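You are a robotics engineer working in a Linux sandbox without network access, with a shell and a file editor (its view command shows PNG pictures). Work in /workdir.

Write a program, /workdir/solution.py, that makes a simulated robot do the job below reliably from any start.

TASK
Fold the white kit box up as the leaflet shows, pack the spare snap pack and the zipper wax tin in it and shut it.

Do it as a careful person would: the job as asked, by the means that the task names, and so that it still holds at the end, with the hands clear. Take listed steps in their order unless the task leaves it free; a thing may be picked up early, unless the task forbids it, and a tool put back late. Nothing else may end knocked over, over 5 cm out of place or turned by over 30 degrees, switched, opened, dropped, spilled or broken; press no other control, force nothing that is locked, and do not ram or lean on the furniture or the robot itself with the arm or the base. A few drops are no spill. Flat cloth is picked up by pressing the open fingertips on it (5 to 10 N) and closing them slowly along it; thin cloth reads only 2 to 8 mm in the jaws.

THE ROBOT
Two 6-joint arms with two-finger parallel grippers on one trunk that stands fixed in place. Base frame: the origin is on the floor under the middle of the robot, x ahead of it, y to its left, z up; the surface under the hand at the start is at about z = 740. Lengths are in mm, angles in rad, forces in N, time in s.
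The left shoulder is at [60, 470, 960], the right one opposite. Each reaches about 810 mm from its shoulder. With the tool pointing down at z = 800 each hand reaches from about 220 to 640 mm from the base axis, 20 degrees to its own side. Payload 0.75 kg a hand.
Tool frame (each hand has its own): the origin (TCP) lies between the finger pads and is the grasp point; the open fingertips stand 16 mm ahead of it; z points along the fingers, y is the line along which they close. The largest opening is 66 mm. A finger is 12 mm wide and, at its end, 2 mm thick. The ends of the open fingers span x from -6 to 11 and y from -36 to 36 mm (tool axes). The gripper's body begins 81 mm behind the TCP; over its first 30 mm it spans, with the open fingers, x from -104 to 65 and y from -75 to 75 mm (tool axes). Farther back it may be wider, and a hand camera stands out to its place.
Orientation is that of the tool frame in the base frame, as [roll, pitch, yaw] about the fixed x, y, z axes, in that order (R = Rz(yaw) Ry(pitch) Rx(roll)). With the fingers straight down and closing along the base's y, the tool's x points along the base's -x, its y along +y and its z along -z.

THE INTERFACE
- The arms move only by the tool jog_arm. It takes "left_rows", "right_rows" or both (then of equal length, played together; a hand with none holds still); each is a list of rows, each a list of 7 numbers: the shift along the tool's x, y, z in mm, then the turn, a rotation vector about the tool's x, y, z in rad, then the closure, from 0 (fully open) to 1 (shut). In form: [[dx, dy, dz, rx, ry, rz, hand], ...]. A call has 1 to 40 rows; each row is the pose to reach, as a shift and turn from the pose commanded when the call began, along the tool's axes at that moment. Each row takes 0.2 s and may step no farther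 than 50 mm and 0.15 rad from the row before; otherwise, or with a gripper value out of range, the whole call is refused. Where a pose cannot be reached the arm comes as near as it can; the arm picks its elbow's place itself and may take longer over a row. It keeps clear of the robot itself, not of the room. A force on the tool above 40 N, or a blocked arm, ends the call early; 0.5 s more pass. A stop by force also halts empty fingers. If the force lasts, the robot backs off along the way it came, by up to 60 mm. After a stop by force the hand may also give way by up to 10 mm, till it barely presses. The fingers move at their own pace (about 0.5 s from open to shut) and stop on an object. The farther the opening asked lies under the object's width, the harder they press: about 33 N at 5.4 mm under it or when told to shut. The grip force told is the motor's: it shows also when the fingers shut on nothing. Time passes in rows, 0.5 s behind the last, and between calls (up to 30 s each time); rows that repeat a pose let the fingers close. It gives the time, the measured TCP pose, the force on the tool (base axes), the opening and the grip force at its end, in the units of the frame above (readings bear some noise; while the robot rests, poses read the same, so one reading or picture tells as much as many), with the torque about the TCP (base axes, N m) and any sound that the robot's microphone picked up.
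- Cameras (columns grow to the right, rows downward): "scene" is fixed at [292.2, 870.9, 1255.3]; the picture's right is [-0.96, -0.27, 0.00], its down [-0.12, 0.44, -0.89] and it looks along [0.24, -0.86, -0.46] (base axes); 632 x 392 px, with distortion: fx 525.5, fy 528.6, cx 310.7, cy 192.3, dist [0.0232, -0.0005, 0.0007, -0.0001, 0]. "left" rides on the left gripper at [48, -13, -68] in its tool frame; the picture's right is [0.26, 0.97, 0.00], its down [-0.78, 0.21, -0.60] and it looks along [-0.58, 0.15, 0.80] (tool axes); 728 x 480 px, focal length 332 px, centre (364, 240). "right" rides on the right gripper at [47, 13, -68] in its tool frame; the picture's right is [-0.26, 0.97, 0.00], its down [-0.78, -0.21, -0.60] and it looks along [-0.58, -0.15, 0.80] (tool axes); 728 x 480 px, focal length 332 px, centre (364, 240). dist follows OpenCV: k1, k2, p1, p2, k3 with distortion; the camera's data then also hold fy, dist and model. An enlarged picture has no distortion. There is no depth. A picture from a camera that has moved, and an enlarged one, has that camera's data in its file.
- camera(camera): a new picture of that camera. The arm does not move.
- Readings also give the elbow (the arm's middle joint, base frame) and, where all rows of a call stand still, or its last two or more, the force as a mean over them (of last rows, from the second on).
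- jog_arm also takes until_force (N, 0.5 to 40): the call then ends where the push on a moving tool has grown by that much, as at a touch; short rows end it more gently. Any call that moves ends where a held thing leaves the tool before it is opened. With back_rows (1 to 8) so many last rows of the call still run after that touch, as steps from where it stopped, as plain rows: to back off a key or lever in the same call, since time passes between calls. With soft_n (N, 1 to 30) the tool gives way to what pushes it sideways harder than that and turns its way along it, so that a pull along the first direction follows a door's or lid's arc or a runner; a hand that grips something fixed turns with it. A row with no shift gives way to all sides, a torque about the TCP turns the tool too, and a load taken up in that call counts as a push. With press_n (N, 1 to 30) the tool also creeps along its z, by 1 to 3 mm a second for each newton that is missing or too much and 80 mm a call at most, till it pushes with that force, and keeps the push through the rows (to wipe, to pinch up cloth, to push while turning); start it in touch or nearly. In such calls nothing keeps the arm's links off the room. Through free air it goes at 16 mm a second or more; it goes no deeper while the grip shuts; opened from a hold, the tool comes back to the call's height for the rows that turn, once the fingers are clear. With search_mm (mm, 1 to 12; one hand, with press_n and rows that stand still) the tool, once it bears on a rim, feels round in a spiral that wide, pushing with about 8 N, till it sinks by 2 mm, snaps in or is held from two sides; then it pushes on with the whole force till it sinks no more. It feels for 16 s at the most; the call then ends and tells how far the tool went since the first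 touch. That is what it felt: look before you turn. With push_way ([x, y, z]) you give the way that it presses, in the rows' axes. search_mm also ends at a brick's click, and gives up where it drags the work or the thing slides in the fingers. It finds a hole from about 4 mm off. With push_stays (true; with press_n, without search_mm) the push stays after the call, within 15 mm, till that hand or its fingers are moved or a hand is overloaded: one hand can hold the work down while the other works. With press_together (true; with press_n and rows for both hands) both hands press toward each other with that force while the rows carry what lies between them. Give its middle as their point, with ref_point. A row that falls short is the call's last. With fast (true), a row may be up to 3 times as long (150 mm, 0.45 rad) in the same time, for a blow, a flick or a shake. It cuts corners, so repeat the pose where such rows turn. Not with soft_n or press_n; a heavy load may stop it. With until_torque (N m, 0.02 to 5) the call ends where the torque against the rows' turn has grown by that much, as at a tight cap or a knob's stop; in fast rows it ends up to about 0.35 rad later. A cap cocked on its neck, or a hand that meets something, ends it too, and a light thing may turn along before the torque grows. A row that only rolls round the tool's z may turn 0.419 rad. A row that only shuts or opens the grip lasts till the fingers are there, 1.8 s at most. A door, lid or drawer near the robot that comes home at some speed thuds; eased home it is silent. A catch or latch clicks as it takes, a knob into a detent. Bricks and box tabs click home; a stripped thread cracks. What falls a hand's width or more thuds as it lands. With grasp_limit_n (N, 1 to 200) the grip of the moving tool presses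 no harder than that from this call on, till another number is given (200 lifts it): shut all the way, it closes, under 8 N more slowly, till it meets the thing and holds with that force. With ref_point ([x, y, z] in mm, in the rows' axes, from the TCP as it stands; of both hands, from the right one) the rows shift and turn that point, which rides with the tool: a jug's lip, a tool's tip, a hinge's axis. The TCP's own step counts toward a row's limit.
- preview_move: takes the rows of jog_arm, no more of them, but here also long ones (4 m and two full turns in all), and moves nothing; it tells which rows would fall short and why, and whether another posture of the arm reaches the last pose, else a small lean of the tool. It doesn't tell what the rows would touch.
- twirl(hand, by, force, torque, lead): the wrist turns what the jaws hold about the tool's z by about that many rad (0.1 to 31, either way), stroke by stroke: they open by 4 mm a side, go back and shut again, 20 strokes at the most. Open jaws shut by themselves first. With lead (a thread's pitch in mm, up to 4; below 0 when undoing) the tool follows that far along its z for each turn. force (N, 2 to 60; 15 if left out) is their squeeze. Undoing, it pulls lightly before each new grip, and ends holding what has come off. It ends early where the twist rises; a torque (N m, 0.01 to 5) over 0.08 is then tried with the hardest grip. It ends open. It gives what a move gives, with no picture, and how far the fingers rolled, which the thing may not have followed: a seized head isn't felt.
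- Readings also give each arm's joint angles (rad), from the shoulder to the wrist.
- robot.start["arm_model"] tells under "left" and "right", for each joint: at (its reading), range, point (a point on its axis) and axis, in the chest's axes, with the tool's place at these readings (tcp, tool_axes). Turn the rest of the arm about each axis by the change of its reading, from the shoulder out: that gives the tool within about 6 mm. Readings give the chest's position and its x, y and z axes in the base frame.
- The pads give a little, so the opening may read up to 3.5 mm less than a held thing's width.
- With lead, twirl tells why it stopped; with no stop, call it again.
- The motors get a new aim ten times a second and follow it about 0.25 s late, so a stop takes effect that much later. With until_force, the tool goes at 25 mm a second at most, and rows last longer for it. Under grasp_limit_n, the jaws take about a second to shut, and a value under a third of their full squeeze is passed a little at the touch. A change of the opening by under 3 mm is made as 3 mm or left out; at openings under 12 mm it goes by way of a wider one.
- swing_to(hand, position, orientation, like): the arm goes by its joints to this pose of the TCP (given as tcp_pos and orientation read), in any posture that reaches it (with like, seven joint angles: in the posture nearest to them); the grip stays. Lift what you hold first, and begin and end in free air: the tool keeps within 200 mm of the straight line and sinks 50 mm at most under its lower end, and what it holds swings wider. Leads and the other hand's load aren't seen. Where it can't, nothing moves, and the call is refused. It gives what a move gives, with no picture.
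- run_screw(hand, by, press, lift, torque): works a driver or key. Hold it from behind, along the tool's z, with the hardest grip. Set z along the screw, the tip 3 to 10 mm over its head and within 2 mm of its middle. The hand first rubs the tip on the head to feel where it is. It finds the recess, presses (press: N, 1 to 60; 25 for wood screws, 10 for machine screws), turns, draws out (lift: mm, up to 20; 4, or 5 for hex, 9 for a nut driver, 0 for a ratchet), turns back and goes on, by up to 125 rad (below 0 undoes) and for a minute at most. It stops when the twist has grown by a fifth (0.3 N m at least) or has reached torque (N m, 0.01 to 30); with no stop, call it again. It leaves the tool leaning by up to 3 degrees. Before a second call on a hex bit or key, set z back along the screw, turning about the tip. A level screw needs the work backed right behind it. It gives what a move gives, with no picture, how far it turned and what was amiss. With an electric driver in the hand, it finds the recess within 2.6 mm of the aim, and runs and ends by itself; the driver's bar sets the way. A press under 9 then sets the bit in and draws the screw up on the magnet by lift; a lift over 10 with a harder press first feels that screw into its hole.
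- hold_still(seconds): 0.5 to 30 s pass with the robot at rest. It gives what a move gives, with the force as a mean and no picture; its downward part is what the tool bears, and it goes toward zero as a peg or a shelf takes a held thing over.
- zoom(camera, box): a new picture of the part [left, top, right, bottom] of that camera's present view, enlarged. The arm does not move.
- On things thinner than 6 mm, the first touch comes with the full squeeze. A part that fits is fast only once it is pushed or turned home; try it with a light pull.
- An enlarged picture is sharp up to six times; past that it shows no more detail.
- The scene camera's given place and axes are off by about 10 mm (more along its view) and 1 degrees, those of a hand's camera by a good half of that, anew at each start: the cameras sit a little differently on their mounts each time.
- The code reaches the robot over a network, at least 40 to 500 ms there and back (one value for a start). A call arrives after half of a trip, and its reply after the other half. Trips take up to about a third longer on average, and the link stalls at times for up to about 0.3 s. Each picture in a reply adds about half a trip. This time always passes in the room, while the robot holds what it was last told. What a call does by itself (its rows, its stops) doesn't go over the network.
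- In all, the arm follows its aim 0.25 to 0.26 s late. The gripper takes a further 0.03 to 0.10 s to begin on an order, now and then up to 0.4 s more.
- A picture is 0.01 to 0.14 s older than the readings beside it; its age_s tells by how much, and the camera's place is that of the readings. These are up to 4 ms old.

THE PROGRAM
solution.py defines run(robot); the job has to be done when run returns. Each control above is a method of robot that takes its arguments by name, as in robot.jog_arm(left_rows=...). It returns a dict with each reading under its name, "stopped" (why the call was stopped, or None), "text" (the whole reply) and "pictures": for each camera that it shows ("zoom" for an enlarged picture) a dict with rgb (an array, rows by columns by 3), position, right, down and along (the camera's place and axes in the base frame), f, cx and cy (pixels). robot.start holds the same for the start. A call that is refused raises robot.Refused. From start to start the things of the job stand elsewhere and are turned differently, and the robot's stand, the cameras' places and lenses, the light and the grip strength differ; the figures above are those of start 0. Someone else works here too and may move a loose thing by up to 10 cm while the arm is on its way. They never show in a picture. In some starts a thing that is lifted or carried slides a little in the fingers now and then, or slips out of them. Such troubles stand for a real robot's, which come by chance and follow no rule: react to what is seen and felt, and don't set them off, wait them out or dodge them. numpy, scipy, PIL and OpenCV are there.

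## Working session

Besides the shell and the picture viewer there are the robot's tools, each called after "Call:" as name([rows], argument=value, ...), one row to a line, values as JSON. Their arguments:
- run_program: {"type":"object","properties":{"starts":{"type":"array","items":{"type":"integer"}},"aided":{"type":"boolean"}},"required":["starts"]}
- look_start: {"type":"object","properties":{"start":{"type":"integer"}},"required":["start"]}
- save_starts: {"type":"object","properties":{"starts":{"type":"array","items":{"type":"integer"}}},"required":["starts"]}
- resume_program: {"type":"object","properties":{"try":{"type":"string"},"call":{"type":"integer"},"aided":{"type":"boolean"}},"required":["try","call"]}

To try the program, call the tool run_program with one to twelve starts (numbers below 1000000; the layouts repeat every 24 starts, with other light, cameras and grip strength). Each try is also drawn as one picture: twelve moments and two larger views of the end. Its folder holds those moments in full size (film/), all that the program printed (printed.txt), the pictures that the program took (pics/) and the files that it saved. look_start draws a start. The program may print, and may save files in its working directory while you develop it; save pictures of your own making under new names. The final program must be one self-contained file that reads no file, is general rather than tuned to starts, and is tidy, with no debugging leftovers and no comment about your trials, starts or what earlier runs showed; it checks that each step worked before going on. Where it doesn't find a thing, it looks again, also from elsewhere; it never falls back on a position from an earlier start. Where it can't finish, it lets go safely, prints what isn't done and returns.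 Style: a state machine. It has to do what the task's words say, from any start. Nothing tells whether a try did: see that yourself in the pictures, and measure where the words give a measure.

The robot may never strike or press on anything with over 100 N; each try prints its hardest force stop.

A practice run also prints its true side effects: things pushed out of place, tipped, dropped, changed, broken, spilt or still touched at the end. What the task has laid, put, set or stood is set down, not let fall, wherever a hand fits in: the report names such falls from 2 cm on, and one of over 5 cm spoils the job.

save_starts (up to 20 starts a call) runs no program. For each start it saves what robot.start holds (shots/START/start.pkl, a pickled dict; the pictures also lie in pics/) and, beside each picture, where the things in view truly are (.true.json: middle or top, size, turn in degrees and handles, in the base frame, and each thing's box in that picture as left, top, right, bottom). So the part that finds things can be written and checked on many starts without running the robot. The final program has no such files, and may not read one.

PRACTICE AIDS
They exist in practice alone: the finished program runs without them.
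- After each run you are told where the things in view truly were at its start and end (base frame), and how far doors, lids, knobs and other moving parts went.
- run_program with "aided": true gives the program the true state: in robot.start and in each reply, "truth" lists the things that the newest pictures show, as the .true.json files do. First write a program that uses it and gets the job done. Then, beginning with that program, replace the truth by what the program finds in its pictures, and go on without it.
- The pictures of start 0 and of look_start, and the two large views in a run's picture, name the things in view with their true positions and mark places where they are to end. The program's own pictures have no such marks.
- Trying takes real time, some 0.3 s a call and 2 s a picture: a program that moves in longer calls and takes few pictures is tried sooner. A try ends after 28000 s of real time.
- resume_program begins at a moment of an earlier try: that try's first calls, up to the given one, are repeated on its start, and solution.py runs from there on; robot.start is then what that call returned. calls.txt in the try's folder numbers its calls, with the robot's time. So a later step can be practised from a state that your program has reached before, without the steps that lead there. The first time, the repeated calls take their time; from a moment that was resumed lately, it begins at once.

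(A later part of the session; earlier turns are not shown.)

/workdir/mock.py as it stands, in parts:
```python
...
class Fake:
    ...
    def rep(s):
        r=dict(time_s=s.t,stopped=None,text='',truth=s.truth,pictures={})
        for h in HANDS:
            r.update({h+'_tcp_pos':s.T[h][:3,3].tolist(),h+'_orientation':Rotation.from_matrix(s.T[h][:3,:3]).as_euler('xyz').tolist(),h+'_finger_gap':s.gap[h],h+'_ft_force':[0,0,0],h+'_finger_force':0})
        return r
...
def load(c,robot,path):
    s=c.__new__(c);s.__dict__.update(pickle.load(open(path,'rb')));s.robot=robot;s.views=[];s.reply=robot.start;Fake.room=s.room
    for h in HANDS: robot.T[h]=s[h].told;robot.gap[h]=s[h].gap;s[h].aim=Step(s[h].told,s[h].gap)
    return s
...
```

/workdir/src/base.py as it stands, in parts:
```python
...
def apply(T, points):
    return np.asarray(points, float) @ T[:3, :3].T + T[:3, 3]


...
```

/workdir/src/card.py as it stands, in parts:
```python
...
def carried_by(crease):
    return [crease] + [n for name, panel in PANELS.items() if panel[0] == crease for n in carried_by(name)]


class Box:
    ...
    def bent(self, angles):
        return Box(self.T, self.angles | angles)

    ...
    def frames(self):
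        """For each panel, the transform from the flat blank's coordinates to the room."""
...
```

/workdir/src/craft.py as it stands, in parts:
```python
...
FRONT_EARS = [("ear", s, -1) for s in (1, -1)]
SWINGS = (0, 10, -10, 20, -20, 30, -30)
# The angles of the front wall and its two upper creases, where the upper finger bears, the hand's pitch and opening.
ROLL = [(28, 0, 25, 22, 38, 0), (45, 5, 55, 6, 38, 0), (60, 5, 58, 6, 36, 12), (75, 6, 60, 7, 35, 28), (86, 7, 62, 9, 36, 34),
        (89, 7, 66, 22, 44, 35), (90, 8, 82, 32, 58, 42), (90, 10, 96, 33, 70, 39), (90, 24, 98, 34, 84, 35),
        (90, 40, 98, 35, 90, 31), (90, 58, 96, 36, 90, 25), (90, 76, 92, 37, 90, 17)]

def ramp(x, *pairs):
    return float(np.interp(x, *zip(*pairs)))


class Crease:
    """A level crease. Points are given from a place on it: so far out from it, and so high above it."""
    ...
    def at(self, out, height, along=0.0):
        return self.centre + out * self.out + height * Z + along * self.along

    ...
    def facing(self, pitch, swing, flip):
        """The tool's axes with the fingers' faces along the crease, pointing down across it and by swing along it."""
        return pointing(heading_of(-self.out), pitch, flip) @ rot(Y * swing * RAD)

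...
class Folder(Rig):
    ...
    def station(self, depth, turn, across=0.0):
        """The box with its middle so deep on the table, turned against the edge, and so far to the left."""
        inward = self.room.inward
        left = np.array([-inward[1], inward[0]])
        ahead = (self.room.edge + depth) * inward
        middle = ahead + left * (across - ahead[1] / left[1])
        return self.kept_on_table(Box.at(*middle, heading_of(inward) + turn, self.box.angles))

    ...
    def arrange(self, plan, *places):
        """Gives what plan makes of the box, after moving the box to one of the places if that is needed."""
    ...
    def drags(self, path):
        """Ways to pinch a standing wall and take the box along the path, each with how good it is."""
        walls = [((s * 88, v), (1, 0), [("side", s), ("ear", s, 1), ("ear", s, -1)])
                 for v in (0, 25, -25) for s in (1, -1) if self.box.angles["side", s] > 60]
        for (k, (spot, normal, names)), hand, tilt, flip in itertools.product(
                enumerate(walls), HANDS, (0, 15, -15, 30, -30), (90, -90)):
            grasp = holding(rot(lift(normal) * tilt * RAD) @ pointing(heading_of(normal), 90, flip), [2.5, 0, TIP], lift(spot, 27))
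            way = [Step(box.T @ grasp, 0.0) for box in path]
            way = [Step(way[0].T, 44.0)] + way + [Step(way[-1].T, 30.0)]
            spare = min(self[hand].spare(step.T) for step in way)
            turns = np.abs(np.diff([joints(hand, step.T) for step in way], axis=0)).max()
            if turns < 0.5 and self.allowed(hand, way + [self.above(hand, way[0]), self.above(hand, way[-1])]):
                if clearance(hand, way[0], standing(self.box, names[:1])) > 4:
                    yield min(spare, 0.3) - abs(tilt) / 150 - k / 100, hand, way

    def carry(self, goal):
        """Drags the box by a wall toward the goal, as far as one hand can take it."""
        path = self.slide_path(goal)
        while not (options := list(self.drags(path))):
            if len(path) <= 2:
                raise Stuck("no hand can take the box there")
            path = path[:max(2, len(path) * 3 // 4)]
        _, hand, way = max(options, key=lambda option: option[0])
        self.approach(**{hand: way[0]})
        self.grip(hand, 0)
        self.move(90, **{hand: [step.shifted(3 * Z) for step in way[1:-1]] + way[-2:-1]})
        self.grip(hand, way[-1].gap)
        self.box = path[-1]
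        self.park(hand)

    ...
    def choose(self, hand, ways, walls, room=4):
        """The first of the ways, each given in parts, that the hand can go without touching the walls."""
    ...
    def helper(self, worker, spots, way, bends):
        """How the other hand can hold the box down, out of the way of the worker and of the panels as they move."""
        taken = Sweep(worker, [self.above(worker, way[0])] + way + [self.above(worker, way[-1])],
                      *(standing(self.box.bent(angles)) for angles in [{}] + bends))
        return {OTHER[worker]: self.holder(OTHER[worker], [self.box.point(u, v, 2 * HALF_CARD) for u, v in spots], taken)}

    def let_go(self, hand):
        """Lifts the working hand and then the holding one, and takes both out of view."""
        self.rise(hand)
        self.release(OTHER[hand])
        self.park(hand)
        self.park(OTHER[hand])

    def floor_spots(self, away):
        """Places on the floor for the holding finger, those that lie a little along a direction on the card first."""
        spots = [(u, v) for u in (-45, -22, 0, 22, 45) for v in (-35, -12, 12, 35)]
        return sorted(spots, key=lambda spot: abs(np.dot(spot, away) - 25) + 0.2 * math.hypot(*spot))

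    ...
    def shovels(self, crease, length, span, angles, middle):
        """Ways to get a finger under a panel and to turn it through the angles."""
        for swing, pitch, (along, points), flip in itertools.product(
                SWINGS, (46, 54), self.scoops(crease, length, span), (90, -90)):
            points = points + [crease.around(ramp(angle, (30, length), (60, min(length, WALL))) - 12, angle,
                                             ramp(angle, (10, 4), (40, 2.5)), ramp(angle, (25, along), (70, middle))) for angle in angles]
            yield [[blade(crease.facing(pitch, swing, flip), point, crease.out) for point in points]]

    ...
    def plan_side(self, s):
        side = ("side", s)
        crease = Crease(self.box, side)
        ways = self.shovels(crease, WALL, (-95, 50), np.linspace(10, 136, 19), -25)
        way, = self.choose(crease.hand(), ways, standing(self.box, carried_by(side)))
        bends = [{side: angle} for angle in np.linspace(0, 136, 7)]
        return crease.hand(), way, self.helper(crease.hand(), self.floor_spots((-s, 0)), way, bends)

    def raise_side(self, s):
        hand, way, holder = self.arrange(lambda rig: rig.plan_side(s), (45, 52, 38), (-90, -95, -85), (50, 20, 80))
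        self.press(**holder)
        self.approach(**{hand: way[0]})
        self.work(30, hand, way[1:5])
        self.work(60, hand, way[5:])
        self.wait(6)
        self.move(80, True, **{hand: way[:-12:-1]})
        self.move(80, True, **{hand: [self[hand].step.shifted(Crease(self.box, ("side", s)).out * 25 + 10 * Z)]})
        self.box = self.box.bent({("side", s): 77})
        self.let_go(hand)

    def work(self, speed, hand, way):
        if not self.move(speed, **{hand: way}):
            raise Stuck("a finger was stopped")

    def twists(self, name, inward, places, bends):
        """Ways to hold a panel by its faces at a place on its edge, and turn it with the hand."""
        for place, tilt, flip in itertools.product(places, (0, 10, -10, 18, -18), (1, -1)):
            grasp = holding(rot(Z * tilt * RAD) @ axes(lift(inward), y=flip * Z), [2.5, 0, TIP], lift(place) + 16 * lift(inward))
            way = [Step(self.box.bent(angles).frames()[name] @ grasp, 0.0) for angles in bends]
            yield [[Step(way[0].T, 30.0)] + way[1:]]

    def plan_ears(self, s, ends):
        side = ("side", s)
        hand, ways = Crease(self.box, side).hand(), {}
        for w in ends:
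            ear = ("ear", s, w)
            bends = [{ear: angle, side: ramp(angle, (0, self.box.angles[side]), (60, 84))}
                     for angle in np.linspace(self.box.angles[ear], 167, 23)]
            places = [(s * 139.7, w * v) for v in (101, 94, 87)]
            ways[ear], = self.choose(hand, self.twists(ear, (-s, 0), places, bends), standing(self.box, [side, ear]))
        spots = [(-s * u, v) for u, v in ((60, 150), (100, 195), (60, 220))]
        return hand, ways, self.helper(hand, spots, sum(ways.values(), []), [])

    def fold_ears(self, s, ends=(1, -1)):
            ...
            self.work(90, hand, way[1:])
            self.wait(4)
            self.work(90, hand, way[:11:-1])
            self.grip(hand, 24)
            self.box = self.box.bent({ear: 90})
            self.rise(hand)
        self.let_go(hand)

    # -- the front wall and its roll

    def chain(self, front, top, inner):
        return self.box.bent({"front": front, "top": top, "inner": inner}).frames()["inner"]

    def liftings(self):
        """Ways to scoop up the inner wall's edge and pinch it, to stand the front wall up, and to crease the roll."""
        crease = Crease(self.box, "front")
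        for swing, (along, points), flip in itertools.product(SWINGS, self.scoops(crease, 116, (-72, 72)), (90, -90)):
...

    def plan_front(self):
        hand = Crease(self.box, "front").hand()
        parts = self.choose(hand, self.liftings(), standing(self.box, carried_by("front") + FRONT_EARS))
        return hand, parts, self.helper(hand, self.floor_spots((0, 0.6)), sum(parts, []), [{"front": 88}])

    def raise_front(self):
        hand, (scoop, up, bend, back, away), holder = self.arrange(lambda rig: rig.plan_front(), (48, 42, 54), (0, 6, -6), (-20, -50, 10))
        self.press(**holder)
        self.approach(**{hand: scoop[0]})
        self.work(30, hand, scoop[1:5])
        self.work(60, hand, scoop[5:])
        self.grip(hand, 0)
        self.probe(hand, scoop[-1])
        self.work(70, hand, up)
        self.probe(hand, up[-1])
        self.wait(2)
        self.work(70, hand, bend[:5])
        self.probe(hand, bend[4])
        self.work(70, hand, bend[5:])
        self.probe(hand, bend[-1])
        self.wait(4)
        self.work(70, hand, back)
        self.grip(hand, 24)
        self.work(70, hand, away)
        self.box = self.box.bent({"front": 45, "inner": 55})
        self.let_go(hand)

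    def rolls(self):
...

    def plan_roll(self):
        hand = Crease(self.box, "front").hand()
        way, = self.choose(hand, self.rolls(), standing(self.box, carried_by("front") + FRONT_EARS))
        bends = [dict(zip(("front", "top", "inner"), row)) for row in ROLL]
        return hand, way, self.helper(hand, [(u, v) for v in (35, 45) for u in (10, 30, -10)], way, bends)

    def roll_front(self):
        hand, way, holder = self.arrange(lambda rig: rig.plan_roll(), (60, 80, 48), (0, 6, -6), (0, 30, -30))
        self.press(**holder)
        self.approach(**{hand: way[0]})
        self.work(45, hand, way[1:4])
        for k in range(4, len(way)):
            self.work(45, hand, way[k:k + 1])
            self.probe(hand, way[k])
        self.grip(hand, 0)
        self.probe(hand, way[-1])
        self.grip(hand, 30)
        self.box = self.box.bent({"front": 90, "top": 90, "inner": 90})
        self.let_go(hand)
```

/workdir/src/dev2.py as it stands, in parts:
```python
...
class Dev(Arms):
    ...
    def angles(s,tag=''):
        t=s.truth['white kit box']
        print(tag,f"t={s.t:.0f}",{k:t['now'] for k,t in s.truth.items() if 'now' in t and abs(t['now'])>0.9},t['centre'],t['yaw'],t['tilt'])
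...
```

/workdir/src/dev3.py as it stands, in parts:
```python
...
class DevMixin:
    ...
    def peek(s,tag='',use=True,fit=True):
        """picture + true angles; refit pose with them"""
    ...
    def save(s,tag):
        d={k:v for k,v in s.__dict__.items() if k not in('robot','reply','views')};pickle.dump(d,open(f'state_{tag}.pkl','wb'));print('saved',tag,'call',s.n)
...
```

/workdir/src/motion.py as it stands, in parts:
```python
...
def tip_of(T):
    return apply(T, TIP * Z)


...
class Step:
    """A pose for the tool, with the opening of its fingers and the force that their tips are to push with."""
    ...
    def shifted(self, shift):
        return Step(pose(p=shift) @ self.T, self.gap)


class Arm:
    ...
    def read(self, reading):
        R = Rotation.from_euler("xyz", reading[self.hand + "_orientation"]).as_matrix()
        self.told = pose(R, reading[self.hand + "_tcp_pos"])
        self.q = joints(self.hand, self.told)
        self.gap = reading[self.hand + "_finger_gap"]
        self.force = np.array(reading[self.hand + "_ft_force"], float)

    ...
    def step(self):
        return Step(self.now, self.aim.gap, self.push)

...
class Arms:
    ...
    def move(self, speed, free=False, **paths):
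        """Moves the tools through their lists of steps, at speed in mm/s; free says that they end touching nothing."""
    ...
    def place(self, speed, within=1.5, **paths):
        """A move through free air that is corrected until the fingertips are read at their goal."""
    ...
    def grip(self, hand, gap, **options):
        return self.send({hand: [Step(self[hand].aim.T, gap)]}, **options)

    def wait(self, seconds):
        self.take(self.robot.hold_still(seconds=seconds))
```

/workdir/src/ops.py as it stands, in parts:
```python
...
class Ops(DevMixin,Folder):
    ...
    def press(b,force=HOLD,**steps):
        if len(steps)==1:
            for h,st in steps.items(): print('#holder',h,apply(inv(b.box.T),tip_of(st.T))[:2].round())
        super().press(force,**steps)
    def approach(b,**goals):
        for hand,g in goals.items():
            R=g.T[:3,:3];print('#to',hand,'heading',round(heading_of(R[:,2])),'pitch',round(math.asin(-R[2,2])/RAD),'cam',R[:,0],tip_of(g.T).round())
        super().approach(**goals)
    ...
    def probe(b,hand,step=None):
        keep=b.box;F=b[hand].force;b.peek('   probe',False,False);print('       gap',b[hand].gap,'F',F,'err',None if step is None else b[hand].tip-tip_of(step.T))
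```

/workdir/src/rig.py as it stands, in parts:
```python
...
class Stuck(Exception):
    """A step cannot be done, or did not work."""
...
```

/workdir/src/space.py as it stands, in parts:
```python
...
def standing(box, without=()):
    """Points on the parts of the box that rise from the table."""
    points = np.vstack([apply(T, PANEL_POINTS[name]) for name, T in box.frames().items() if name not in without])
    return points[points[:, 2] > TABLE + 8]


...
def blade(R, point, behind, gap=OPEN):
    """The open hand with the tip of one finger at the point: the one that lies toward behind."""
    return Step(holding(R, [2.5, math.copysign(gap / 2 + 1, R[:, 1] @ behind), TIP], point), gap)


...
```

Call:
resume_program(try="039_start15", call=60, aided=true)

```text
start 15: the program ran to its end; ended at 233 s after 60 calls; force stops 0; side effects: none; picture: runs/045_start15/film.png
truly, at the start (base frame, mm): white kit box middle [457.0, 19.0, 741.0], turned 12.0 degrees; spare snap pack middle [515.0, -270.0, 749.0], turned -14.0 degrees; white kit box inside top [457.0, 21.0, 743.0], turned 12.0 degrees; zipper wax tin middle [335.0, -247.0, 749.0], turned 66.0 degrees; white kit box left back ear middle [326.0, 86.0, 741.0], turned to 0.0 degrees (shut 90.0, open 0.0); white kit box left side middle [345.0, -4.0, 741.0], turned to 0.0 degrees (shut 90.0, open 0.0); white kit box left lid wing middle [318.0, 180.0, 741.0], turned to 0.0 degrees (shut 90.0, open 0.0); white kit box left front ear middle [365.0, -95.0, 741.0], turned to -0.0 degrees (shut 90.0, open 0.0); white kit box back wall middle [437.0, 112.0, 741.0], turned to -0.0 degrees (shut 90.0, open 0.0); white kit box lid middle [419.0, 199.0, 741.0], turned to 0.0 degrees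 (shut 90.0, open 0.0); white kit box front wall middle [476.0, -73.0, 741.0], turned to -0.0 degrees (shut 90.0, open 0.0); white kit box wall top middle [483.0, -103.0, 741.0], turned to -0.0 degrees (shut 90.0, open 0.0); white kit box inner wall middle [489.0, -133.0, 741.0], turned to -0.0 degrees (shut 90.0, open 0.0); white kit box lid flap middle [401.0, 281.0, 741.0], turned to 0.0 degrees (shut 90.0, open 0.0); white kit box right back ear middle [549.0, 134.0, 741.0], turned to 0.0 degrees (shut 90.0, open 0.0); white kit box right side middle [569.0, 43.0, 741.0], turned to 0.0 degrees (shut 90.0, open 0.0)
truly, at the end (base frame, mm): white kit box middle [310.0, 40.0, 741.0], turned -85.0 degrees; spare snap pack middle [515.0, -270.0, 749.0], turned -14.0 degrees; white kit box inside top [312.0, 40.0, 743.0], turned -85.0 degrees; zipper wax tin middle [335.0, -247.0, 749.0], turned 66.0 degrees; white kit box left side middle [302.0, 128.0, 769.0], turned to 85.4 degrees (shut 90.0, open 0.0); white kit box left back ear middle [393.0, 142.0, 768.0], turned to -11.1 degrees (shut 90.0, open 0.0); white kit box left front ear middle [210.0, 125.0, 768.0], turned to -11.1 degrees (shut 90.0, open 0.0); white kit box right side middle [318.0, -45.0, 769.0], turned to 92.9 degrees (shut 90.0, open 0.0); white kit box right front ear middle [234.0, -71.0, 770.0], turned to -38.0 degrees (shut 90.0, open 0.0); white kit box right back ear middle [406.0, -55.0, 770.0], turned to -37.9 degrees (shut 90.0, open 0.0); white kit box left lid wing middle [486.0, 159.0, 742.0], turned to 0.0 degrees (shut 90.0, open 0.0); white kit box back wall middle [404.0, 49.0, 742.0], turned to 0.0 degrees (shut 90.0, open 0.0); white kit box front wall middle [217.0, 31.0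, 741.0], turned to -0.2 degrees (shut 90.0, open 0.0); white kit box lid middle [493.0, 57.0, 742.0], turned to -0.0 degrees (shut 90.0, open 0.0); white kit box wall top middle [186.0, 28.0, 741.0], turned to -0.0 degrees (shut 90.0, open 0.0); white kit box right lid wing middle [506.0, -44.0, 742.0], turned to 0.1 degrees (shut 90.0, open 0.0)
truly, parts that move: white kit box left back ear turns from 90 (shut) to 0 (open) degrees: 0 at the start, -26 to 0 on the way, -11.1 at the end; white kit box left side turns from 90 (shut) to 0 (open) degrees: 0 at the start, 0 to 145.7 on the way, 85.4 at the end; white kit box left lid wing turns from 90 (shut) to 0 (open) degrees: 0 at the start, 0 to 0 on the way, 0 at the end; white kit box left front ear turns from 90 (shut) to 0 (open) degrees: -0 at the start, -26 to -0 on the way, -11.1 at the end; white kit box back wall turns from 90 (shut) to 0 (open) degrees: -0 at the start, -0 to -0 on the way, 0 at the end; white kit box lid turns from 90 (shut) to 0 (open) degrees: 0 at the start, 0 to 0 on the way, -0 at the end; white kit box front wall turns from 90 (shut) to 0 (open) degrees: -0 at the start, -0.2 to -0 on the way, -0.2 at the end; white kit box wall top turns from 90 (shut) to 0 (open) degrees: -0 at the start, -0 to -0 on the way, -0 at the end
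#holder left [-16. -12.]
#to left heading -90 pitch 50 cam [-0.   0.8 -0.6] [298.  56. 758.]
#to right heading 108 pitch 45 cam [-1.  -0.2  0.1] [242. -90. 779.]
   probe #72 t=149 s+=131  tilt 0
       gap 66.1 F [-3.4 -7.7  4.1] err [ 0.5 -1.9 -1.2]
   probe #74 t=150 s+=138 e+-=-5 e++=-5  tilt 0
       gap 66.1 F [ -2.5 -11.    6.6] err [ 0.7 -1.7 -0.4]
   probe #76 t=151 s+=142 e+-=-15 e++=-14  tilt 0
       gap 66.1 F [ -5.4 -16.3   9.6] err [ 0.7 -2.9  1.5]
   probe #78 t=152 s+=147 e+-=-28 e++=-28  tilt 0
       gap 66.1 F [ -7.6 -19.4  16.1] err [ 1.1 -3.3  3.7]
   probe #80 t=154 s+=154 e+-=-51 e++=-51  tilt 0
       gap 66.1 F [ -8.4 -19.7  15. ] err [ 1.3 -2.9  5. ]
 #90 t=176 s+=93 e+-=-38 e++=-38 moved [0.2 4.2 0.5] fit 0.70 tilt 0
#holder right [-2. 35.]
#to right heading 91 pitch 50 cam [-0.   0.8  0.6] [346.  50. 755.]
#to left heading -103 pitch 53 cam [-1.   0.   0.1] [243. 164. 775.]
   probe #102 t=204 s-=120 s+=93 e+-=-38 e++=-38  tilt 0
       gap 66.1 F [-3.9  7.5  3. ] err [-0.2  1.9  0.4]
   probe #104 t=205 s-=127 s+=93 e+-=-38 e++=-38  tilt 0
       gap 65.8 F [-5.3  6.2  3.6] err [-0.7  1.8  0.3]
   probe #106 t=206 s-=134 s+=93 e+-=-38 e++=-38  tilt 0
       gap 65.8 F [-3.9  6.8  4.2] err [-0.8  1.7  1.1]
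   probe #108 t=207 s-=139 e--=-7 e-+=-7 s+=93 e+-=-38 e++=-38  tilt 0
       gap 65.8 F [-5.5 10.   9.4] err [-0.2  2.   2.6]
   probe #110 t=208 s-=144 e--=-18 e-+=-18 s+=93 e+-=-38 e++=-38  tilt 0
       gap 65.8 F [-7.5 12.8 13.1] err [-0.3  2.6  4. ]
 #120 t=232 s-=85 e--=-11 e-+=-11 s+=93 e+-=-38 e++=-38 moved [ 1.1 -6.9  0.9] fit 0.66 tilt 0
saved S call 120
```

```bash
cd /workdir
python - <<'E'
s=open('src/craft.py').read()
a=s.index('ROLL = ');b=s.index('def ramp')
s=s[:a]+'''ROLL = [(18, 0, 40, 40, 38, 0), (35, 1, 55, 40, 38, 0), (52, 4, 66, 39, 36, 20), (66, 6, 74, 38, 36, 42), (78, 6, 72, 37, 40, 48),
        (86, 6, 70, 36, 47, 48), (88, 8, 82, 35, 58, 46), (88, 10, 96, 34, 70, 42), (88, 24, 98, 34, 82, 38),
        (88, 40, 98, 35, 90, 33), (88, 58, 96, 36, 90, 27), (89, 76, 92, 37, 90, 18)]


'''+s[b:]
s=s.replace('np.linspace(10, 136, 19), -25)','np.linspace(10, 157, 22), -10)').replace('np.linspace(0, 136, 7)]','np.linspace(0, 150, 8)]')
s=s.replace('''        self.move(80, True, **{hand: way[:-12:-1]})
        self.move(80, True, **{hand: [self[hand].step.shifted(Crease(self.box, ("side", s)).out * 25 + 10 * Z)]})
        self.box = self.box.bent({("side", s): 77})''','''        self.move(80, True, **{hand: way[:-14:-1]})
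        self.move(80, True, **{hand: [self[hand].step.shifted(Crease(self.box, ("side", s)).out * 25 + 10 * Z)]})
        self.box = self.box.bent({("side", s): 87, ("ear", s, 1): -18, ("ear", s, -1): -18})''')
s=s.replace('''ramp(angle, (0, self.box.angles[side]), (60, 84))}
                     for angle in np.linspace(self.box.angles[ear], 167, 23)]''','''ramp(angle, (0, self.box.angles[side]), (40, 85))}
                     for angle in np.linspace(max(self.box.angles[ear], -8), 167, 23)]''')
s=s.replace('yield [[Step(way[0].T, 30.0)] + way[1:]]','yield [[Step(way[0].T, 42.0)] + way[1:]]')
s=s.replace('''        self.probe(hand, scoop[-1])
''','').replace('''        self.probe(hand, up[-1])
''','').replace('''        self.work(70, hand, bend[:5])
        self.probe(hand, bend[4])
        self.work(70, hand, bend[5:])
        self.probe(hand, bend[-1])
''','''        self.work(70, hand, bend)
''').replace('{"front": 45, "inner": 55}','{"front": 36, "inner": 55}')
open('src/craft.py','w').write(s)
E
cat > solution.py <<'E'
import sys; sys.path.insert(0,'/workdir/src')
from ops import *
def run(robot):
    b=Ops.load(robot,'/workdir/runs/039_start15/state_A.pkl')
    for s in (-1,1): b.raise_side(s);b.peek()
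    b.save('S')
    for s in (-1,1): b.fold_ears(s);b.peek()
    b.save('E')
    b.carry(b.station(48,0,-20));b.peek();b.save('B')
    b.raise_front();b.peek();b.save('F')
    b.roll_front();b.peek();b.save('R')
E
python mock.py 15 | grep -v '#to'; python - <<'E'
import sys; sys.path.insert(0,'/workdir/src')
from ops import *
box=Box.at(0,0,0);c=Crease(box,'front')
for front,top,inner,radius,pitch,gap in ROLL:
    T=box.bent({"front":front,"top":top,"inner":inner}).frames()['inner'];I=apply(T,[0,-128.35-radius,-2.5])-c.centre
    O=I-(gap+2)*np.array([0,math.sin(pitch*RAD),math.cos(pitch*RAD)]);print(front,top+inner,I[1:],O[1:],round(np.linalg.norm(O)),round(math.atan2(O[2],-O[1])/RAD))
E
```

```text
#holder right [ 20. -10.]
#holder left [-19.  35.]
#holder right [ 60. 153.]
#holder left [-61. 148.]
#carry [309.7 -20. ] 0
#holder left [-0. 29.]
#carry [321.7  30. ] 0
#holder left [-11.  43.]
15 ok 176 calls 344 s; cpu 13
18 40 [-82.   51.7] [-83.2  50.1] 97 31
35 56 [-52.3  75.5] [-53.5  73.9] 91 54
52 70 [-19.1  83.3] [-32.   65.5] 73 64
66 80 [ 5.7 79.9] [-20.2  44.3] 49 66
78 78 [20.6 77.8] [-11.5  39.5] 41 74
86 76 [29.9 75.1] [-6.7 41. ] 42 81
88 90 [33.7 65.3] [-7.  39.9] 41 80
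88 106 [32.6 55.8] [-8.7 40.8] 42 78
88 122 [31.3 46.3] [-8.3 40.8] 42 78
88 138 [28.3 36.8] [-6.7 36.8] 37 80
88 154 [22.7 28.1] [-6.3 28.1] 29 77
89 168 [16.3 21.2] [-3.7 21.2] 22 80
```

```bash
cd /workdir; python - <<'E'
s=open('src/craft.py').read()
a=s.index('ROLL = ');b=s.index('def ramp')
s=s[:a]+'''ROLL = [(18, 0, 40, 40, 38, 0), (35, 1, 55, 40, 36, 30), (52, 4, 66, 39, 35, 48), (66, 6, 74, 38, 36, 48), (78, 6, 72, 37, 40, 48),
        (86, 6, 70, 36, 47, 47), (88, 8, 82, 35, 58, 44), (88, 10, 96, 34, 70, 39), (88, 24, 98, 34, 82, 35),
        (88, 40, 98, 35, 90, 31), (88, 58, 96, 36, 90, 25), (89, 76, 92, 37, 90, 18)]


'''+s[b:]
open('src/craft.py','w').write(s)
E
python mock.py 15 | grep -v '#to'
```

```text
#holder right [ 20. -10.]
#holder left [-19.  35.]
#holder right [ 60. 153.]
#holder left [-61. 148.]
#carry [309.7 -20. ] 0
#holder left [-0. 29.]
#carry [321.7  30. ] 0
#holder left [-11.  43.]
15 ok 176 calls 343 s; cpu 13
```

Call:
resume_program(try="039_start15", call=60, aided=true)

```text
start 15: the program crashed; ended at 490 s after 173 calls; force stops 0; side effects: wj kit box is still touched; wj kit box inner is still touched; picture: runs/046_start15/film.png
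truly, at the start (base frame, mm): white kit box middle [457.0, 19.0, 741.0], turned 12.0 degrees; spare snap pack middle [515.0, -270.0, 749.0], turned -14.0 degrees; white kit box inside top [457.0, 21.0, 743.0], turned 12.0 degrees; zipper wax tin middle [335.0, -247.0, 749.0], turned 66.0 degrees; white kit box left back ear middle [326.0, 86.0, 741.0], turned to 0.0 degrees (shut 90.0, open 0.0); white kit box left side middle [345.0, -4.0, 741.0], turned to 0.0 degrees (shut 90.0, open 0.0); white kit box left lid wing middle [318.0, 180.0, 741.0], turned to 0.0 degrees (shut 90.0, open 0.0); white kit box left front ear middle [365.0, -95.0, 741.0], turned to -0.0 degrees (shut 90.0, open 0.0); white kit box back wall middle [437.0, 112.0, 741.0], turned to -0.0 degrees (shut 90.0, open 0.0); white kit box lid middle [419.0, 199.0, 741.0], turned to 0.0 degrees (shut 90.0, open 0.0); white kit box front wall middle [476.0, -73.0, 741.0], turned to -0.0 degrees (shut 90.0, open 0.0); white kit box wall top middle [483.0, -103.0, 741.0], turned to -0.0 degrees (shut 90.0, open 0.0); white kit box inner wall middle [489.0, -133.0, 741.0], turned to -0.0 degrees (shut 90.0, open 0.0); white kit box lid flap middle [401.0, 281.0, 741.0], turned to 0.0 degrees (shut 90.0, open 0.0); white kit box right back ear middle [549.0, 134.0, 741.0], turned to 0.0 degrees (shut 90.0, open 0.0); white kit box right side middle [569.0, 43.0, 741.0], turned to 0.0 degrees (shut 90.0, open 0.0)
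truly, at the end (base frame, mm): white kit box middle [309.0, -10.0, 741.0], turned 0.0 degrees; spare snap pack middle [515.0, -270.0, 749.0], turned -14.0 degrees; white kit box inside top [309.0, -8.0, 743.0], turned 0.0 degrees; zipper wax tin middle [335.0, -247.0, 749.0], turned 66.0 degrees; white kit box inner wall middle [309.0, -60.0, 781.0], turned to 134.8 degrees (shut 90.0, open 0.0); white kit box wall top middle [309.0, -76.0, 800.0], turned to 9.6 degrees (shut 90.0, open 0.0); white kit box front wall middle [309.0, -77.0, 769.0], turned to 89.8 degrees (shut 90.0, open 0.0); white kit box back wall middle [309.0, 84.0, 742.0], turned to 0.0 degrees (shut 90.0, open 0.0); white kit box right front ear middle [367.0, -73.0, 770.0], turned to 89.6 degrees (shut 90.0, open 0.0); white kit box left back ear middle [239.0, 55.0, 778.0], turned to 86.2 degrees (shut 90.0, open 0.0); white kit box right back ear middle [367.0, 56.0, 770.0], turned to 85.2 degrees (shut 90.0, open 0.0); white kit box right side middle [396.0, -9.0, 769.0], turned to 88.5 degrees (shut 90.0, open 0.0); white kit box left side middle [212.0, -11.0, 767.0], turned to 68.1 degrees (shut 90.0, open 0.0); white kit box left front ear middle [201.0, -100.0, 762.0], turned to -26.6 degrees (shut 90.0, open 0.0); white kit box lid middle [308.0, 173.0, 742.0], turned to -0.0 degrees (shut 90.0, open 0.0); white kit box left lid wing middle [206.0, 176.0, 742.0], turned to 0.0 degrees (shut 90.0, open 0.0)
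truly, parts that move: white kit box left back ear turns from 90 (shut) to 0 (open) degrees: 0 at the start, -47.5 to 163.7 on the way, 86.2 at the end; white kit box left side turns from 90 (shut) to 0 (open) degrees: 0 at the start, 0 to 151.8 on the way, 68.1 at the end; white kit box left lid wing turns from 90 (shut) to 0 (open) degrees: 0 at the start, 0 to 1.7 on the way, 0 at the end; white kit box left front ear turns from 90 (shut) to 0 (open) degrees: -0 at the start, -47.6 to -0 on the way, -26.6 at the end; white kit box back wall turns from 90 (shut) to 0 (open) degrees: -0 at the start, -2.9 to 1.1 on the way, 0 at the end; white kit box lid turns from 90 (shut) to 0 (open) degrees: 0 at the start, 0 to 2 on the way, -0 at the end; white kit box front wall turns from 90 (shut) to 0 (open) degrees: -0 at the start, -0.5 to 89.8 on the way, 89.8 at the end; white kit box wall top turns from 90 (shut) to 0 (open) degrees: -0 at the start, -0 to 10.6 on the way, 9.6 at the end
eading 92 pitch 86 cam [-1.   0.1  0. ] [424. -50. 778.]
#to right heading 170 pitch 80 cam [ 1.   0.2 -0.2] [218. -57. 779.]
 #174 t=377 s-=75 e--=-24 e-+=86 s+=84 e+-=89 e++=85 moved [-2.   1.9  0.4] fit 0.65 tilt 0
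saved E call 174
#carry [309.7 -20. ] 0
#to right heading -88 pitch 90 cam [-1. -0. -0.] [297. -46. 767.]
 #183 t=395 s-=75 e--=-24 e-+=86 s+=88 e+-=89 e++=85 moved [ 2.5  1.5 -0.2] fit 0.71 tilt 0
saved B call 183
#holder left [-0. 32.]
#to left heading -91 pitch 58 cam [-0.  -0.8  0.5] [312.  14. 754.]
#to right heading 104 pitch 45 cam [-1.  -0.1  0.1] [ 242. -186.  779.]
 #209 t=453 front=36 top=1 inner=55 s-=74 e--=-24 e-+=86 s+=88 e+-=89 e++=85 moved [-1.9  5.3  0.2] fit 0.70 tilt 0
saved F call 209
#holder left [-10.  43.]
#to left heading -91 pitch 50 cam [-0.  -0.8  0.6] [300.  30. 755.]
#to right heading 90 pitch 38 cam [-1.  0. -0.] [ 313. -162.  792.]
   probe #222 t=480 front=72 top=5 inner=76 s-=74 e--=-24 e-+=86 s+=88 e+-=89 e++=85  tilt 0
       gap 48.7 F [ 0.  -2.2 -3.6] err [ 1.4 -1.8  0.4]
   probe #224 t=481 front=79 top=5 inner=77 s-=73 e--=-27 e-+=86 s+=88 e+-=89 e++=85  tilt 0
       gap 48.7 F [-0.7 -3.1 -4.9] err [ 1.8 -2.2  0.1]
   probe #226 t=483 front=82 top=7 inner=86 s-=72 e--=-27 e-+=86 s+=88 e+-=89 e++=85  tilt 0
       gap 45.5 F [-3.6 -5.1  3.2] err [ 2.3 -0.8  1.1]
   probe #228 t=484 front=83 top=8 inner=96 s-=72 e--=-27 e-+=86 s+=88 e+-=89 e++=85  tilt 0
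       gap 40.0 F [-3.1 -5.3  3.9] err [ 2.2 -0.6  2.1]
   probe #230 t=486 front=84 top=10 inner=110 s-=71 e--=-26 e-+=86 s+=88 e+-=89 e++=85  tilt 0
       gap 34.2 F [-4.  -5.9  4. ] err [2.  0.1 1.8]
   probe #232 t=488 front=86 top=9 inner=122 s-=70 e--=-27 e-+=86 s+=88 e+-=89 e++=85  tilt 0
       gap 31.3 F [-3.4 -5.7  5.7] err [2.  0.9 3.9]
  ! 233 ['stopped in row 2 (right hand): the held thing left the tool; the commanded pose is now the measured one']
Traceback (most recent call last):
  File "solution.py", line 11, in run
    b.roll_front();b.peek();b.save('R')
    ~~~~~~~~~~~~^^
  File "/workdir/src/craft.py", line 281, in roll_front
    self.work(45, hand, way[k:k + 1])
    ~~~~~~~~~^^^^^^^^^^^^^^^^^^^^^^^^
  File "/workdir/src/craft.py", line 184, in work
    raise Stuck("a finger was stopped")
rig.Stuck: a finger was stopped
```

```bash
cd /workdir; head -22 runs/046_start15/printed.txt
```

```text
#holder right [ 20. -10.]
#to right heading 94 pitch 50 cam [-1.  -0.1 -0. ] [303.  20. 754.]
#to left heading -103 pitch 53 cam [-1.   0.   0.1] [243. 161. 775.]
 #80 t=168 s-=88 e--=-23 e-+=-23 moved [ 0.9 -5.2 -0.4] fit 0.71 tilt 0
#holder left [-19.  35.]
#to left heading -85 pitch 66 cam [ 0.1 -0.9  0.4] [346.  57. 754.]
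#to right heading 107 pitch 45 cam [-1.  -0.2  0.1] [242. -95. 779.]
 #103 t=220 s-=88 e--=-23 e-+=-23 s+=87 e+-=-15 e++=-15 moved [2.6 3.9 1.6] fit 0.65 tilt 0
saved S call 103
#holder right [ 59. 153.]
#to right heading 78 pitch 75 cam [-1.   0.2 -0. ] [472.  -6. 753.]
#to left heading -85 pitch 88 cam [-1.  -0.2  0. ] [410. 141. 778.]
#to left heading -174 pitch 80 cam [ 1.  -0.1 -0.2] [204. 124. 779.]
 #139 t=299 back=-1 s-=75 e--=-24 e-+=86 s+=86 e+-=-15 e++=-15 moved [ 2.5  1.  -2.6] fit 0.64 tilt 0
#holder left [-95. 201.]
#to left heading -36 pitch 85 cam [-0.8  0.6 -0.1] [515. 143. 753.]
#to right heading 92 pitch 86 cam [-1.   0.1  0. ] [424. -50. 778.]
#to right heading 170 pitch 80 cam [ 1.   0.2 -0.2] [218. -57. 779.]
 #174 t=377 s-=75 e--=-24 e-+=86 s+=84 e+-=89 e++=85 moved [-2.   1.9  0.4] fit 0.65 tilt 0
saved E call 174
#carry [309.7 -20. ] 0
#to right heading -88 pitch 90 cam [-1. -0. -0.] [297. -46. 767.]
```

```bash
cd /workdir
python - <<'E'
s=open('src/craft.py').read()
a=s.index('    def plan_ears');b=s.index('    # -- the front wall and its roll')
s=s[:a]+'''    def plan_ear(self, s, w):
        side, ear = ("side", s), ("ear", s, w)
        hand = Crease(self.box, side).hand()
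        bends = [{ear: angle, side: ramp(angle, (0, self.box.angles[side]), (40, 85))}
                 for angle in np.linspace(max(self.box.angles[ear], -12), 168, 23)]
        ways = self.twists(ear, (-s, 0), [(s * 139.7, w * v) for v in (101, 94, 87)], bends)
        way, = self.choose(hand, ways, standing(self.box, [side, ear]))
        return hand, way, self.helper(hand, [(-s * u, v) for u, v in ((60, 150), (100, 195), (60, 220))], way, [])

    def fold_ear(self, s, w):
        turns = [-90 + s * turn for turn in (8, 14, 2)]
        hand, way, holder = self.arrange(lambda rig: rig.plan_ear(s, w), (55, 45), turns, (40, 10, 70))
        self.press(**holder)
        self.approach(**{hand: way[0]})
        self.pinch(hand)
        self.work(90, hand, way[1:])
        self.wait(5)
        self.work(90, hand, way[:12:-1])
        self.grip(hand, 24)
        self.box = self.box.bent({("ear", s, w): 90})
        self.let_go(hand)

'''+s[b:]
a=s.index('    def work');b=s.index('    def twists')
s=s[:a]+s[b:]
s=s.replace('''    def let_go(''','''    def work(self, speed, hand, way):
        """Goes a way in touch with the card. A panel that slips from between the fingers is no reason to stop."""
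        for _ in range(4):
            if self.move(speed, **{hand: way}):
                return
            if "left the tool" not in self.reply["stopped"]:
                break
            way = way[np.argmin([np.linalg.norm(tip_of(step.T) - self[hand].tip) for step in way]):]
        raise Stuck("a finger was stopped")

    def pinch(self, hand):
        self.grip(hand, 0)
        if self[hand].gap < 0.9:
            raise Stuck("the fingers shut on nothing")

    def let_go(''')
s=s.replace('''        self.work(60, hand, scoop[5:])
        self.grip(hand, 0)''','''        self.work(60, hand, scoop[5:])
        self.pinch(hand)''')
s=s.replace('''        self.work(45, hand, way[1:4])
        for k in range(4, len(way)):''','''        self.work(45, hand, way[1:8])
        for k in range(8, len(way)):''')
open('src/craft.py','w').write(s)
s=open('mock.py').read()
s=s.replace("h+'_finger_gap':s.gap[h]","h+'_finger_gap':max(s.gap[h],1.8)")
open('mock.py','w').write(s)
E
cat > solution.py <<'E'
import sys; sys.path.insert(0,'/workdir/src')
from ops import *
def run(robot):
    b=Ops.load(robot,'/workdir/runs/046_start15/state_S.pkl')
    for s in (-1,1):
        for w in (1,-1): b.fold_ear(s,w);b.peek()
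    b.save('E')
    b.carry(b.station(48,0,-20));b.peek();b.save('B')
    b.raise_front();b.peek();b.save('F')
    b.roll_front();b.peek();b.save('R')
E
python mock.py 15 | grep -v '#to'
```

```text
#holder right [ 60. 153.]
#holder right [ 60. 153.]
#holder left [-61. 148.]
#holder left [-54. 155.]
#carry [309.7 -20. ] 0
#holder left [-0. 29.]
#carry [321.7  30. ] 0
#holder left [-11.  43.]
15 ok 148 calls 293 s; cpu 13
```

Call:
resume_program(try="046_start15", call=103, aided=true)

```text
start 15: the program ran to its end; ended at 648 s after 202 calls; force stops 0; side effects: none; picture: runs/047_start15/film.png
truly, at the start (base frame, mm): white kit box middle [457.0, 19.0, 741.0], turned 12.0 degrees; spare snap pack middle [515.0, -270.0, 749.0], turned -14.0 degrees; white kit box inside top [457.0, 21.0, 743.0], turned 12.0 degrees; zipper wax tin middle [335.0, -247.0, 749.0], turned 66.0 degrees; white kit box left back ear middle [326.0, 86.0, 741.0], turned to 0.0 degrees (shut 90.0, open 0.0); white kit box left side middle [345.0, -4.0, 741.0], turned to 0.0 degrees (shut 90.0, open 0.0); white kit box left lid wing middle [318.0, 180.0, 741.0], turned to 0.0 degrees (shut 90.0, open 0.0); white kit box left front ear middle [365.0, -95.0, 741.0], turned to -0.0 degrees (shut 90.0, open 0.0); white kit box back wall middle [437.0, 112.0, 741.0], turned to -0.0 degrees (shut 90.0, open 0.0); white kit box lid middle [419.0, 199.0, 741.0], turned to 0.0 degrees (shut 90.0, open 0.0); white kit box front wall middle [476.0, -73.0, 741.0], turned to -0.0 degrees (shut 90.0, open 0.0); white kit box wall top middle [483.0, -103.0, 741.0], turned to -0.0 degrees (shut 90.0, open 0.0); white kit box inner wall middle [489.0, -133.0, 741.0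], turned to -0.0 degrees (shut 90.0, open 0.0); white kit box lid flap middle [401.0, 281.0, 741.0], turned to 0.0 degrees (shut 90.0, open 0.0); white kit box right back ear middle [549.0, 134.0, 741.0], turned to 0.0 degrees (shut 90.0, open 0.0); white kit box right side middle [569.0, 43.0, 741.0], turned to 0.0 degrees (shut 90.0, open 0.0)
truly, at the end (base frame, mm): white kit box middle [328.0, -7.0, 742.0], turned 1.0 degrees; spare snap pack middle [515.0, -270.0, 749.0], turned -14.0 degrees; white kit box inside top [328.0, -5.0, 743.0], turned 1.0 degrees; zipper wax tin middle [335.0, -247.0, 749.0], turned 66.0 degrees; white kit box inner wall middle [330.0, -88.0, 807.0], turned to 73.8 degrees (shut 90.0, open 0.0); white kit box wall top middle [330.0, -109.0, 788.0], turned to 18.5 degrees (shut 90.0, open 0.0); white kit box lid flap middle [321.0, 261.0, 742.0], turned to 0.1 degrees (shut 90.0, open 0.0); white kit box lid middle [323.0, 176.0, 742.0], turned to 0.2 degrees (shut 90.0, open 0.0); white kit box front wall middle [330.0, -91.0, 763.0], turned to 51.6 degrees (shut 90.0, open 0.0); white kit box right lid wing middle [426.0, 182.0, 742.0], turned to 0.1 degrees (shut 90.0, open 0.0); white kit box left lid wing middle [221.0, 177.0, 742.0], turned to 0.1 degrees (shut 90.0, open 0.0); white kit box left front ear middle [271.0, -72.0, 770.0], turned to 89.3 degrees (shut 90.0, open 0.0); white kit box right front ear middle [388.0, -69.0, 770.0], turned to 89.6 degrees (shut 90.0, open 0.0); white kit box right back ear middle [385.0, 56.0, 771.0], turned to 93.1 degrees (shut 90.0, open 0.0); white kit box left back ear middle [268.0, 53.0, 771.0], turned to 92.7 degrees (shut 90.0, open 0.0); white kit box back wall middle [326.0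, 87.0, 742.0], turned to -0.3 degrees (shut 90.0, open 0.0)
truly, parts that move: white kit box left back ear turns from 90 (shut) to 0 (open) degrees: 0 at the start, -47.5 to 162.8 on the way, 92.7 at the end; white kit box left side turns from 90 (shut) to 0 (open) degrees: 0 at the start, 0 to 151.8 on the way, 87.2 at the end; white kit box left lid wing turns from 90 (shut) to 0 (open) degrees: 0 at the start, 0 to 0.1 on the way, 0.1 at the end; white kit box left front ear turns from 90 (shut) to 0 (open) degrees: -0 at the start, -47.6 to 155.2 on the way, 89.3 at the end; white kit box back wall turns from 90 (shut) to 0 (open) degrees: -0 at the start, -1.4 to 1 on the way, -0.3 at the end; white kit box lid turns from 90 (shut) to 0 (open) degrees: 0 at the start, 0 to 1 on the way, 0.2 at the end; white kit box front wall turns from 90 (shut) to 0 (open) degrees: -0 at the start, -0.3 to 90.5 on the way, 51.6 at the end; white kit box wall top turns from 90 (shut) to 0 (open) degrees: -0 at the start, -0 to 37.3 on the way, 18.5 at the end
=86 e--=91 e-+=93 s+=85 e+-=94 e++=93 moved [-1.8  0.8  0.5] fit 0.69 tilt 0
saved E call 194
#carry [309.7 -20. ] 0
#to right heading -85 pitch 90 cam [-1.  -0.1 -0. ] [299. -52. 767.]
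 #205 t=444 s-=86 e--=91 e-+=93 s+=88 e+-=94 e++=93 moved [ 4.6  0.9 -0.5] fit 0.80 tilt 0
saved B call 205
#carry [309.7 -20. ] 0
#to right heading 0 pitch 90 cam [ 0.  1. -0.] [402. -47. 767.]
look #216 t=469 s-=86 e--=91 e-+=93 s+=88 e+-=94 e++=93 moved [ 5.4 -1.2 -0.3] fit 0.81 tilt 0
#carry [309.7 -20. ] 0
#to right heading 0 pitch 90 cam [ 0.  1. -0.] [403. -49. 767.]
look #226 t=492 s-=86 e--=91 e-+=93 s+=88 e+-=94 e++=93 moved [ 5.5  0.  -0.4] fit 0.80 tilt 0
#carry [309.7 -20. ] 0
#to right heading 0 pitch 90 cam [ 0.  1. -0.] [403. -48. 767.]
look #237 t=517 s-=86 e--=91 e-+=93 s+=88 e+-=94 e++=93 moved [ 0.9 -1.  -0.1] fit 0.79 tilt 0
#holder left [-0. 33.]
#to left heading -91 pitch 50 cam [-0.  -0.8  0.6] [311.  12. 755.]
#to right heading 104 pitch 45 cam [-1.  -0.1  0.1] [ 242. -189.  779.]
 #263 t=580 front=35 top=1 inner=55 s-=86 e--=91 e-+=93 s+=88 e+-=94 e++=93 moved [1.3 5.8 1. ] fit 0.80 tilt 0
saved F call 263
#carry [321.7   0. ] 0
#to left heading -89 pitch 75 cam [-0.   1.  -0.3] [400.   9. 768.]
look #274 t=598 front=34 top=1 inner=55 s-=86 e--=91 e-+=93 s+=88 e+-=94 e++=93 moved [ 4.4 -5.3  0.7] fit 0.81 tilt 0
#holder left [-11.  43.]
#to left heading -119 pitch 58 cam [-0.4 -0.7  0.5] [314.  37. 754.]
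#to right heading 91 pitch 38 cam [-1. -0. -0.] [ 330. -155.  792.]
   probe #288 t=625 front=90 top=9 inner=102 s-=86 e--=91 e-+=93 s+=88 e+-=94 e++=93  tilt 0
       gap 35.7 F [-3.1 -5.1  3.7] err [1.1 4.3 3.7]
   probe #290 t=627 front=90 top=10 inner=120 s-=86 e--=91 e-+=93 s+=88 e+-=93 e++=93  tilt 0
       gap 29.9 F [-2.8 -5.6  3.9] err [0.9 4.2 3. ]
  ! 291 ['stopped in row 2 (right hand): the held thing left the tool; the commanded pose is now the measured one']
   probe #293 t=630 front=90 top=15 inner=128 back=1 s-=86 e--=90 e-+=93 s+=88 e+-=91 e++=93  tilt 1
       gap 24.1 F [-4.7 -6.9  0. ] err [1.4 4.7 8.2]
   probe #295 t=631 front=90 top=27 inner=127 s-=87 e--=90 e-+=93 s+=88 e+-=90 e++=93  tilt 0
       gap 19.1 F [ 0.8  2.5 11.2] err [ 3.4  5.5 11.6]
   probe #297 t=632 front=90 top=37 inner=126 s-=87 e--=90 e-+=93 s+=88 e+-=90 e++=93  tilt 0
       gap 14.2 F [-2.3 -4.1  8.8] err [ 3.3  4.4 11.2]
 #305 t=648 front=52 top=18 inner=74 s-=87 e--=89 e-+=93 s+=87 e+-=90 e++=93 moved [ 2.3 -2.7  0.1] fit 0.71 tilt 0
saved R call 305
```

```bash
cd /workdir; cp src/craft.py /tmp/craft_pinchfront.py
python - <<'E'
s=open('src/craft.py').read()
a=s.index('# The angles of the front wall');b=s.index('def ramp')
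s=s[:a]+'''# Where the upper and the lower fingertip go to roll the front wall: how far in from its foot, and how high.
ROLL = [(-96, 40, -97.2, 38.4), (-68, 62, -69.2, 60.4), (-48, 82, -76, 42), (-22, 95, -56, 46), (-1, 99, -36, 49), (16, 95, -19, 45),
        (31, 84, -6, 33), (39, 72, -4.5, 29), (42, 57, -4.5, 27), (40, 43, -4.5, 26), (33, 31, -4.5, 25), (24, 25, -4, 24),
        (15, 22, -3.5, 22)]


'''+s[b:]
a=s.index('    def chain(');b=s.index('    def plan_roll')
s=s[:a]+'''    def plan_front(self):
        crease = Crease(self.box, "front")
        ways = self.shovels(crease, 116, (-74, 74), np.linspace(5, 92, 14), 0)
        way, = self.choose(crease.hand(), ways, standing(self.box, carried_by("front") + FRONT_EARS))
        bends = [{"front": angle} for angle in (30, 60, 90)]
        return crease.hand(), way, self.helper(crease.hand(), self.floor_spots((0, 1)), way, bends)

    def raise_front(self):
        hand, way, holder = self.arrange(lambda rig: rig.plan_front(), (46, 40, 52), (0, 6, -6), (0, 30, -30))
        self.press(**holder)
        self.approach(**{hand: way[0]})
        self.work(30, hand, way[1:5])
        self.work(60, hand, way[5:])
        self.wait(3)
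        self.work(80, hand, way[:-10:-1])
        self.move(80, True, **{hand: [self[hand].step.shifted(Crease(self.box, "front").out * 40)]})
        self.box = self.box.bent({"front": 46})
        self.let_go(hand)

    def rolls(self):
        """Ways for one finger to roll the front wall's upper part in, while the other backs the wall."""
        crease = Crease(self.box, "front")
        for swing, flip in itertools.product(SWINGS, (90, -90)):
            yield [[blade(crease.facing(math.atan2(a - c, b - d) / RAD, swing, flip), crease.at(-a, b), -crease.out,
                          max(0, math.hypot(a - c, b - d) - 2)) for a, b, c, d in ROLL]]

'''+s[b:]
s=s.replace('''bends = [dict(zip(("front", "top", "inner"), row)) for row in ROLL]''','''bends = [{"front": 90, "top": angle} for angle in (0, 30, 60, 90, 120)]''')
s=s.replace('''        self.work(45, hand, way[1:8])
        for k in range(8, len(way)):''','''        self.work(45, hand, way[1:6])
        for k in range(6, len(way)):''')
s=s.replace('walls = [((s * 88, v)','walls = [((s * 86.5, v)')
s=s.replace('''        self.move(90, **{hand: [step.shifted(3 * Z) for step in way[1:-1]] + way[-2:-1]})''','''        self.place(90, **{hand: [step.shifted(3 * Z) for step in way[1:-1]] + [way[-2].shifted(Z)]})''')
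s=s.replace('''        self.approach(**{hand: way[0]})
        self.grip(hand, 0)
        self.place(90''','''        self.approach(**{hand: way[0]})
        self.pinch(hand)
        self.place(90''')
s=s.replace('[(u, v) for v in (35, 45) for u in (10, 30, -10)]','[(u, v) for v in (35, 45) for u in (10, -10, 30, -30)]')
open('src/craft.py','w').write(s)
E
cat > solution.py <<'E'
import sys; sys.path.insert(0,'/workdir/src')
from ops import *
def run(robot):
    b=Ops.load(robot,'/workdir/runs/047_start15/state_B.pkl')
    b.raise_front();b.peek();b.save('F')
    b.roll_front();b.peek();b.save('R')
E
python mock.py 15
```

```text
#holder left [ 45. -15.]
#to left heading -89 pitch 58 cam [ 0.  -0.8  0.5] [359. -34. 754.]
#to right heading 104 pitch 45 cam [-1.  -0.1  0.1] [ 242. -186.  779.]
#carry [321.7   0. ] 0
#to left heading -90 pitch 75 cam [-0.  -1.   0.3] [401.   8. 766.]
#holder left [-11.  43.]
#to left heading -119 pitch 58 cam [-0.4 -0.7  0.5] [310.  43. 754.]
#to right heading 90 pitch 37 cam [-1.  0. -0.] [ 324. -163.  781.]
15 ok 60 calls 99 s; cpu 8
```

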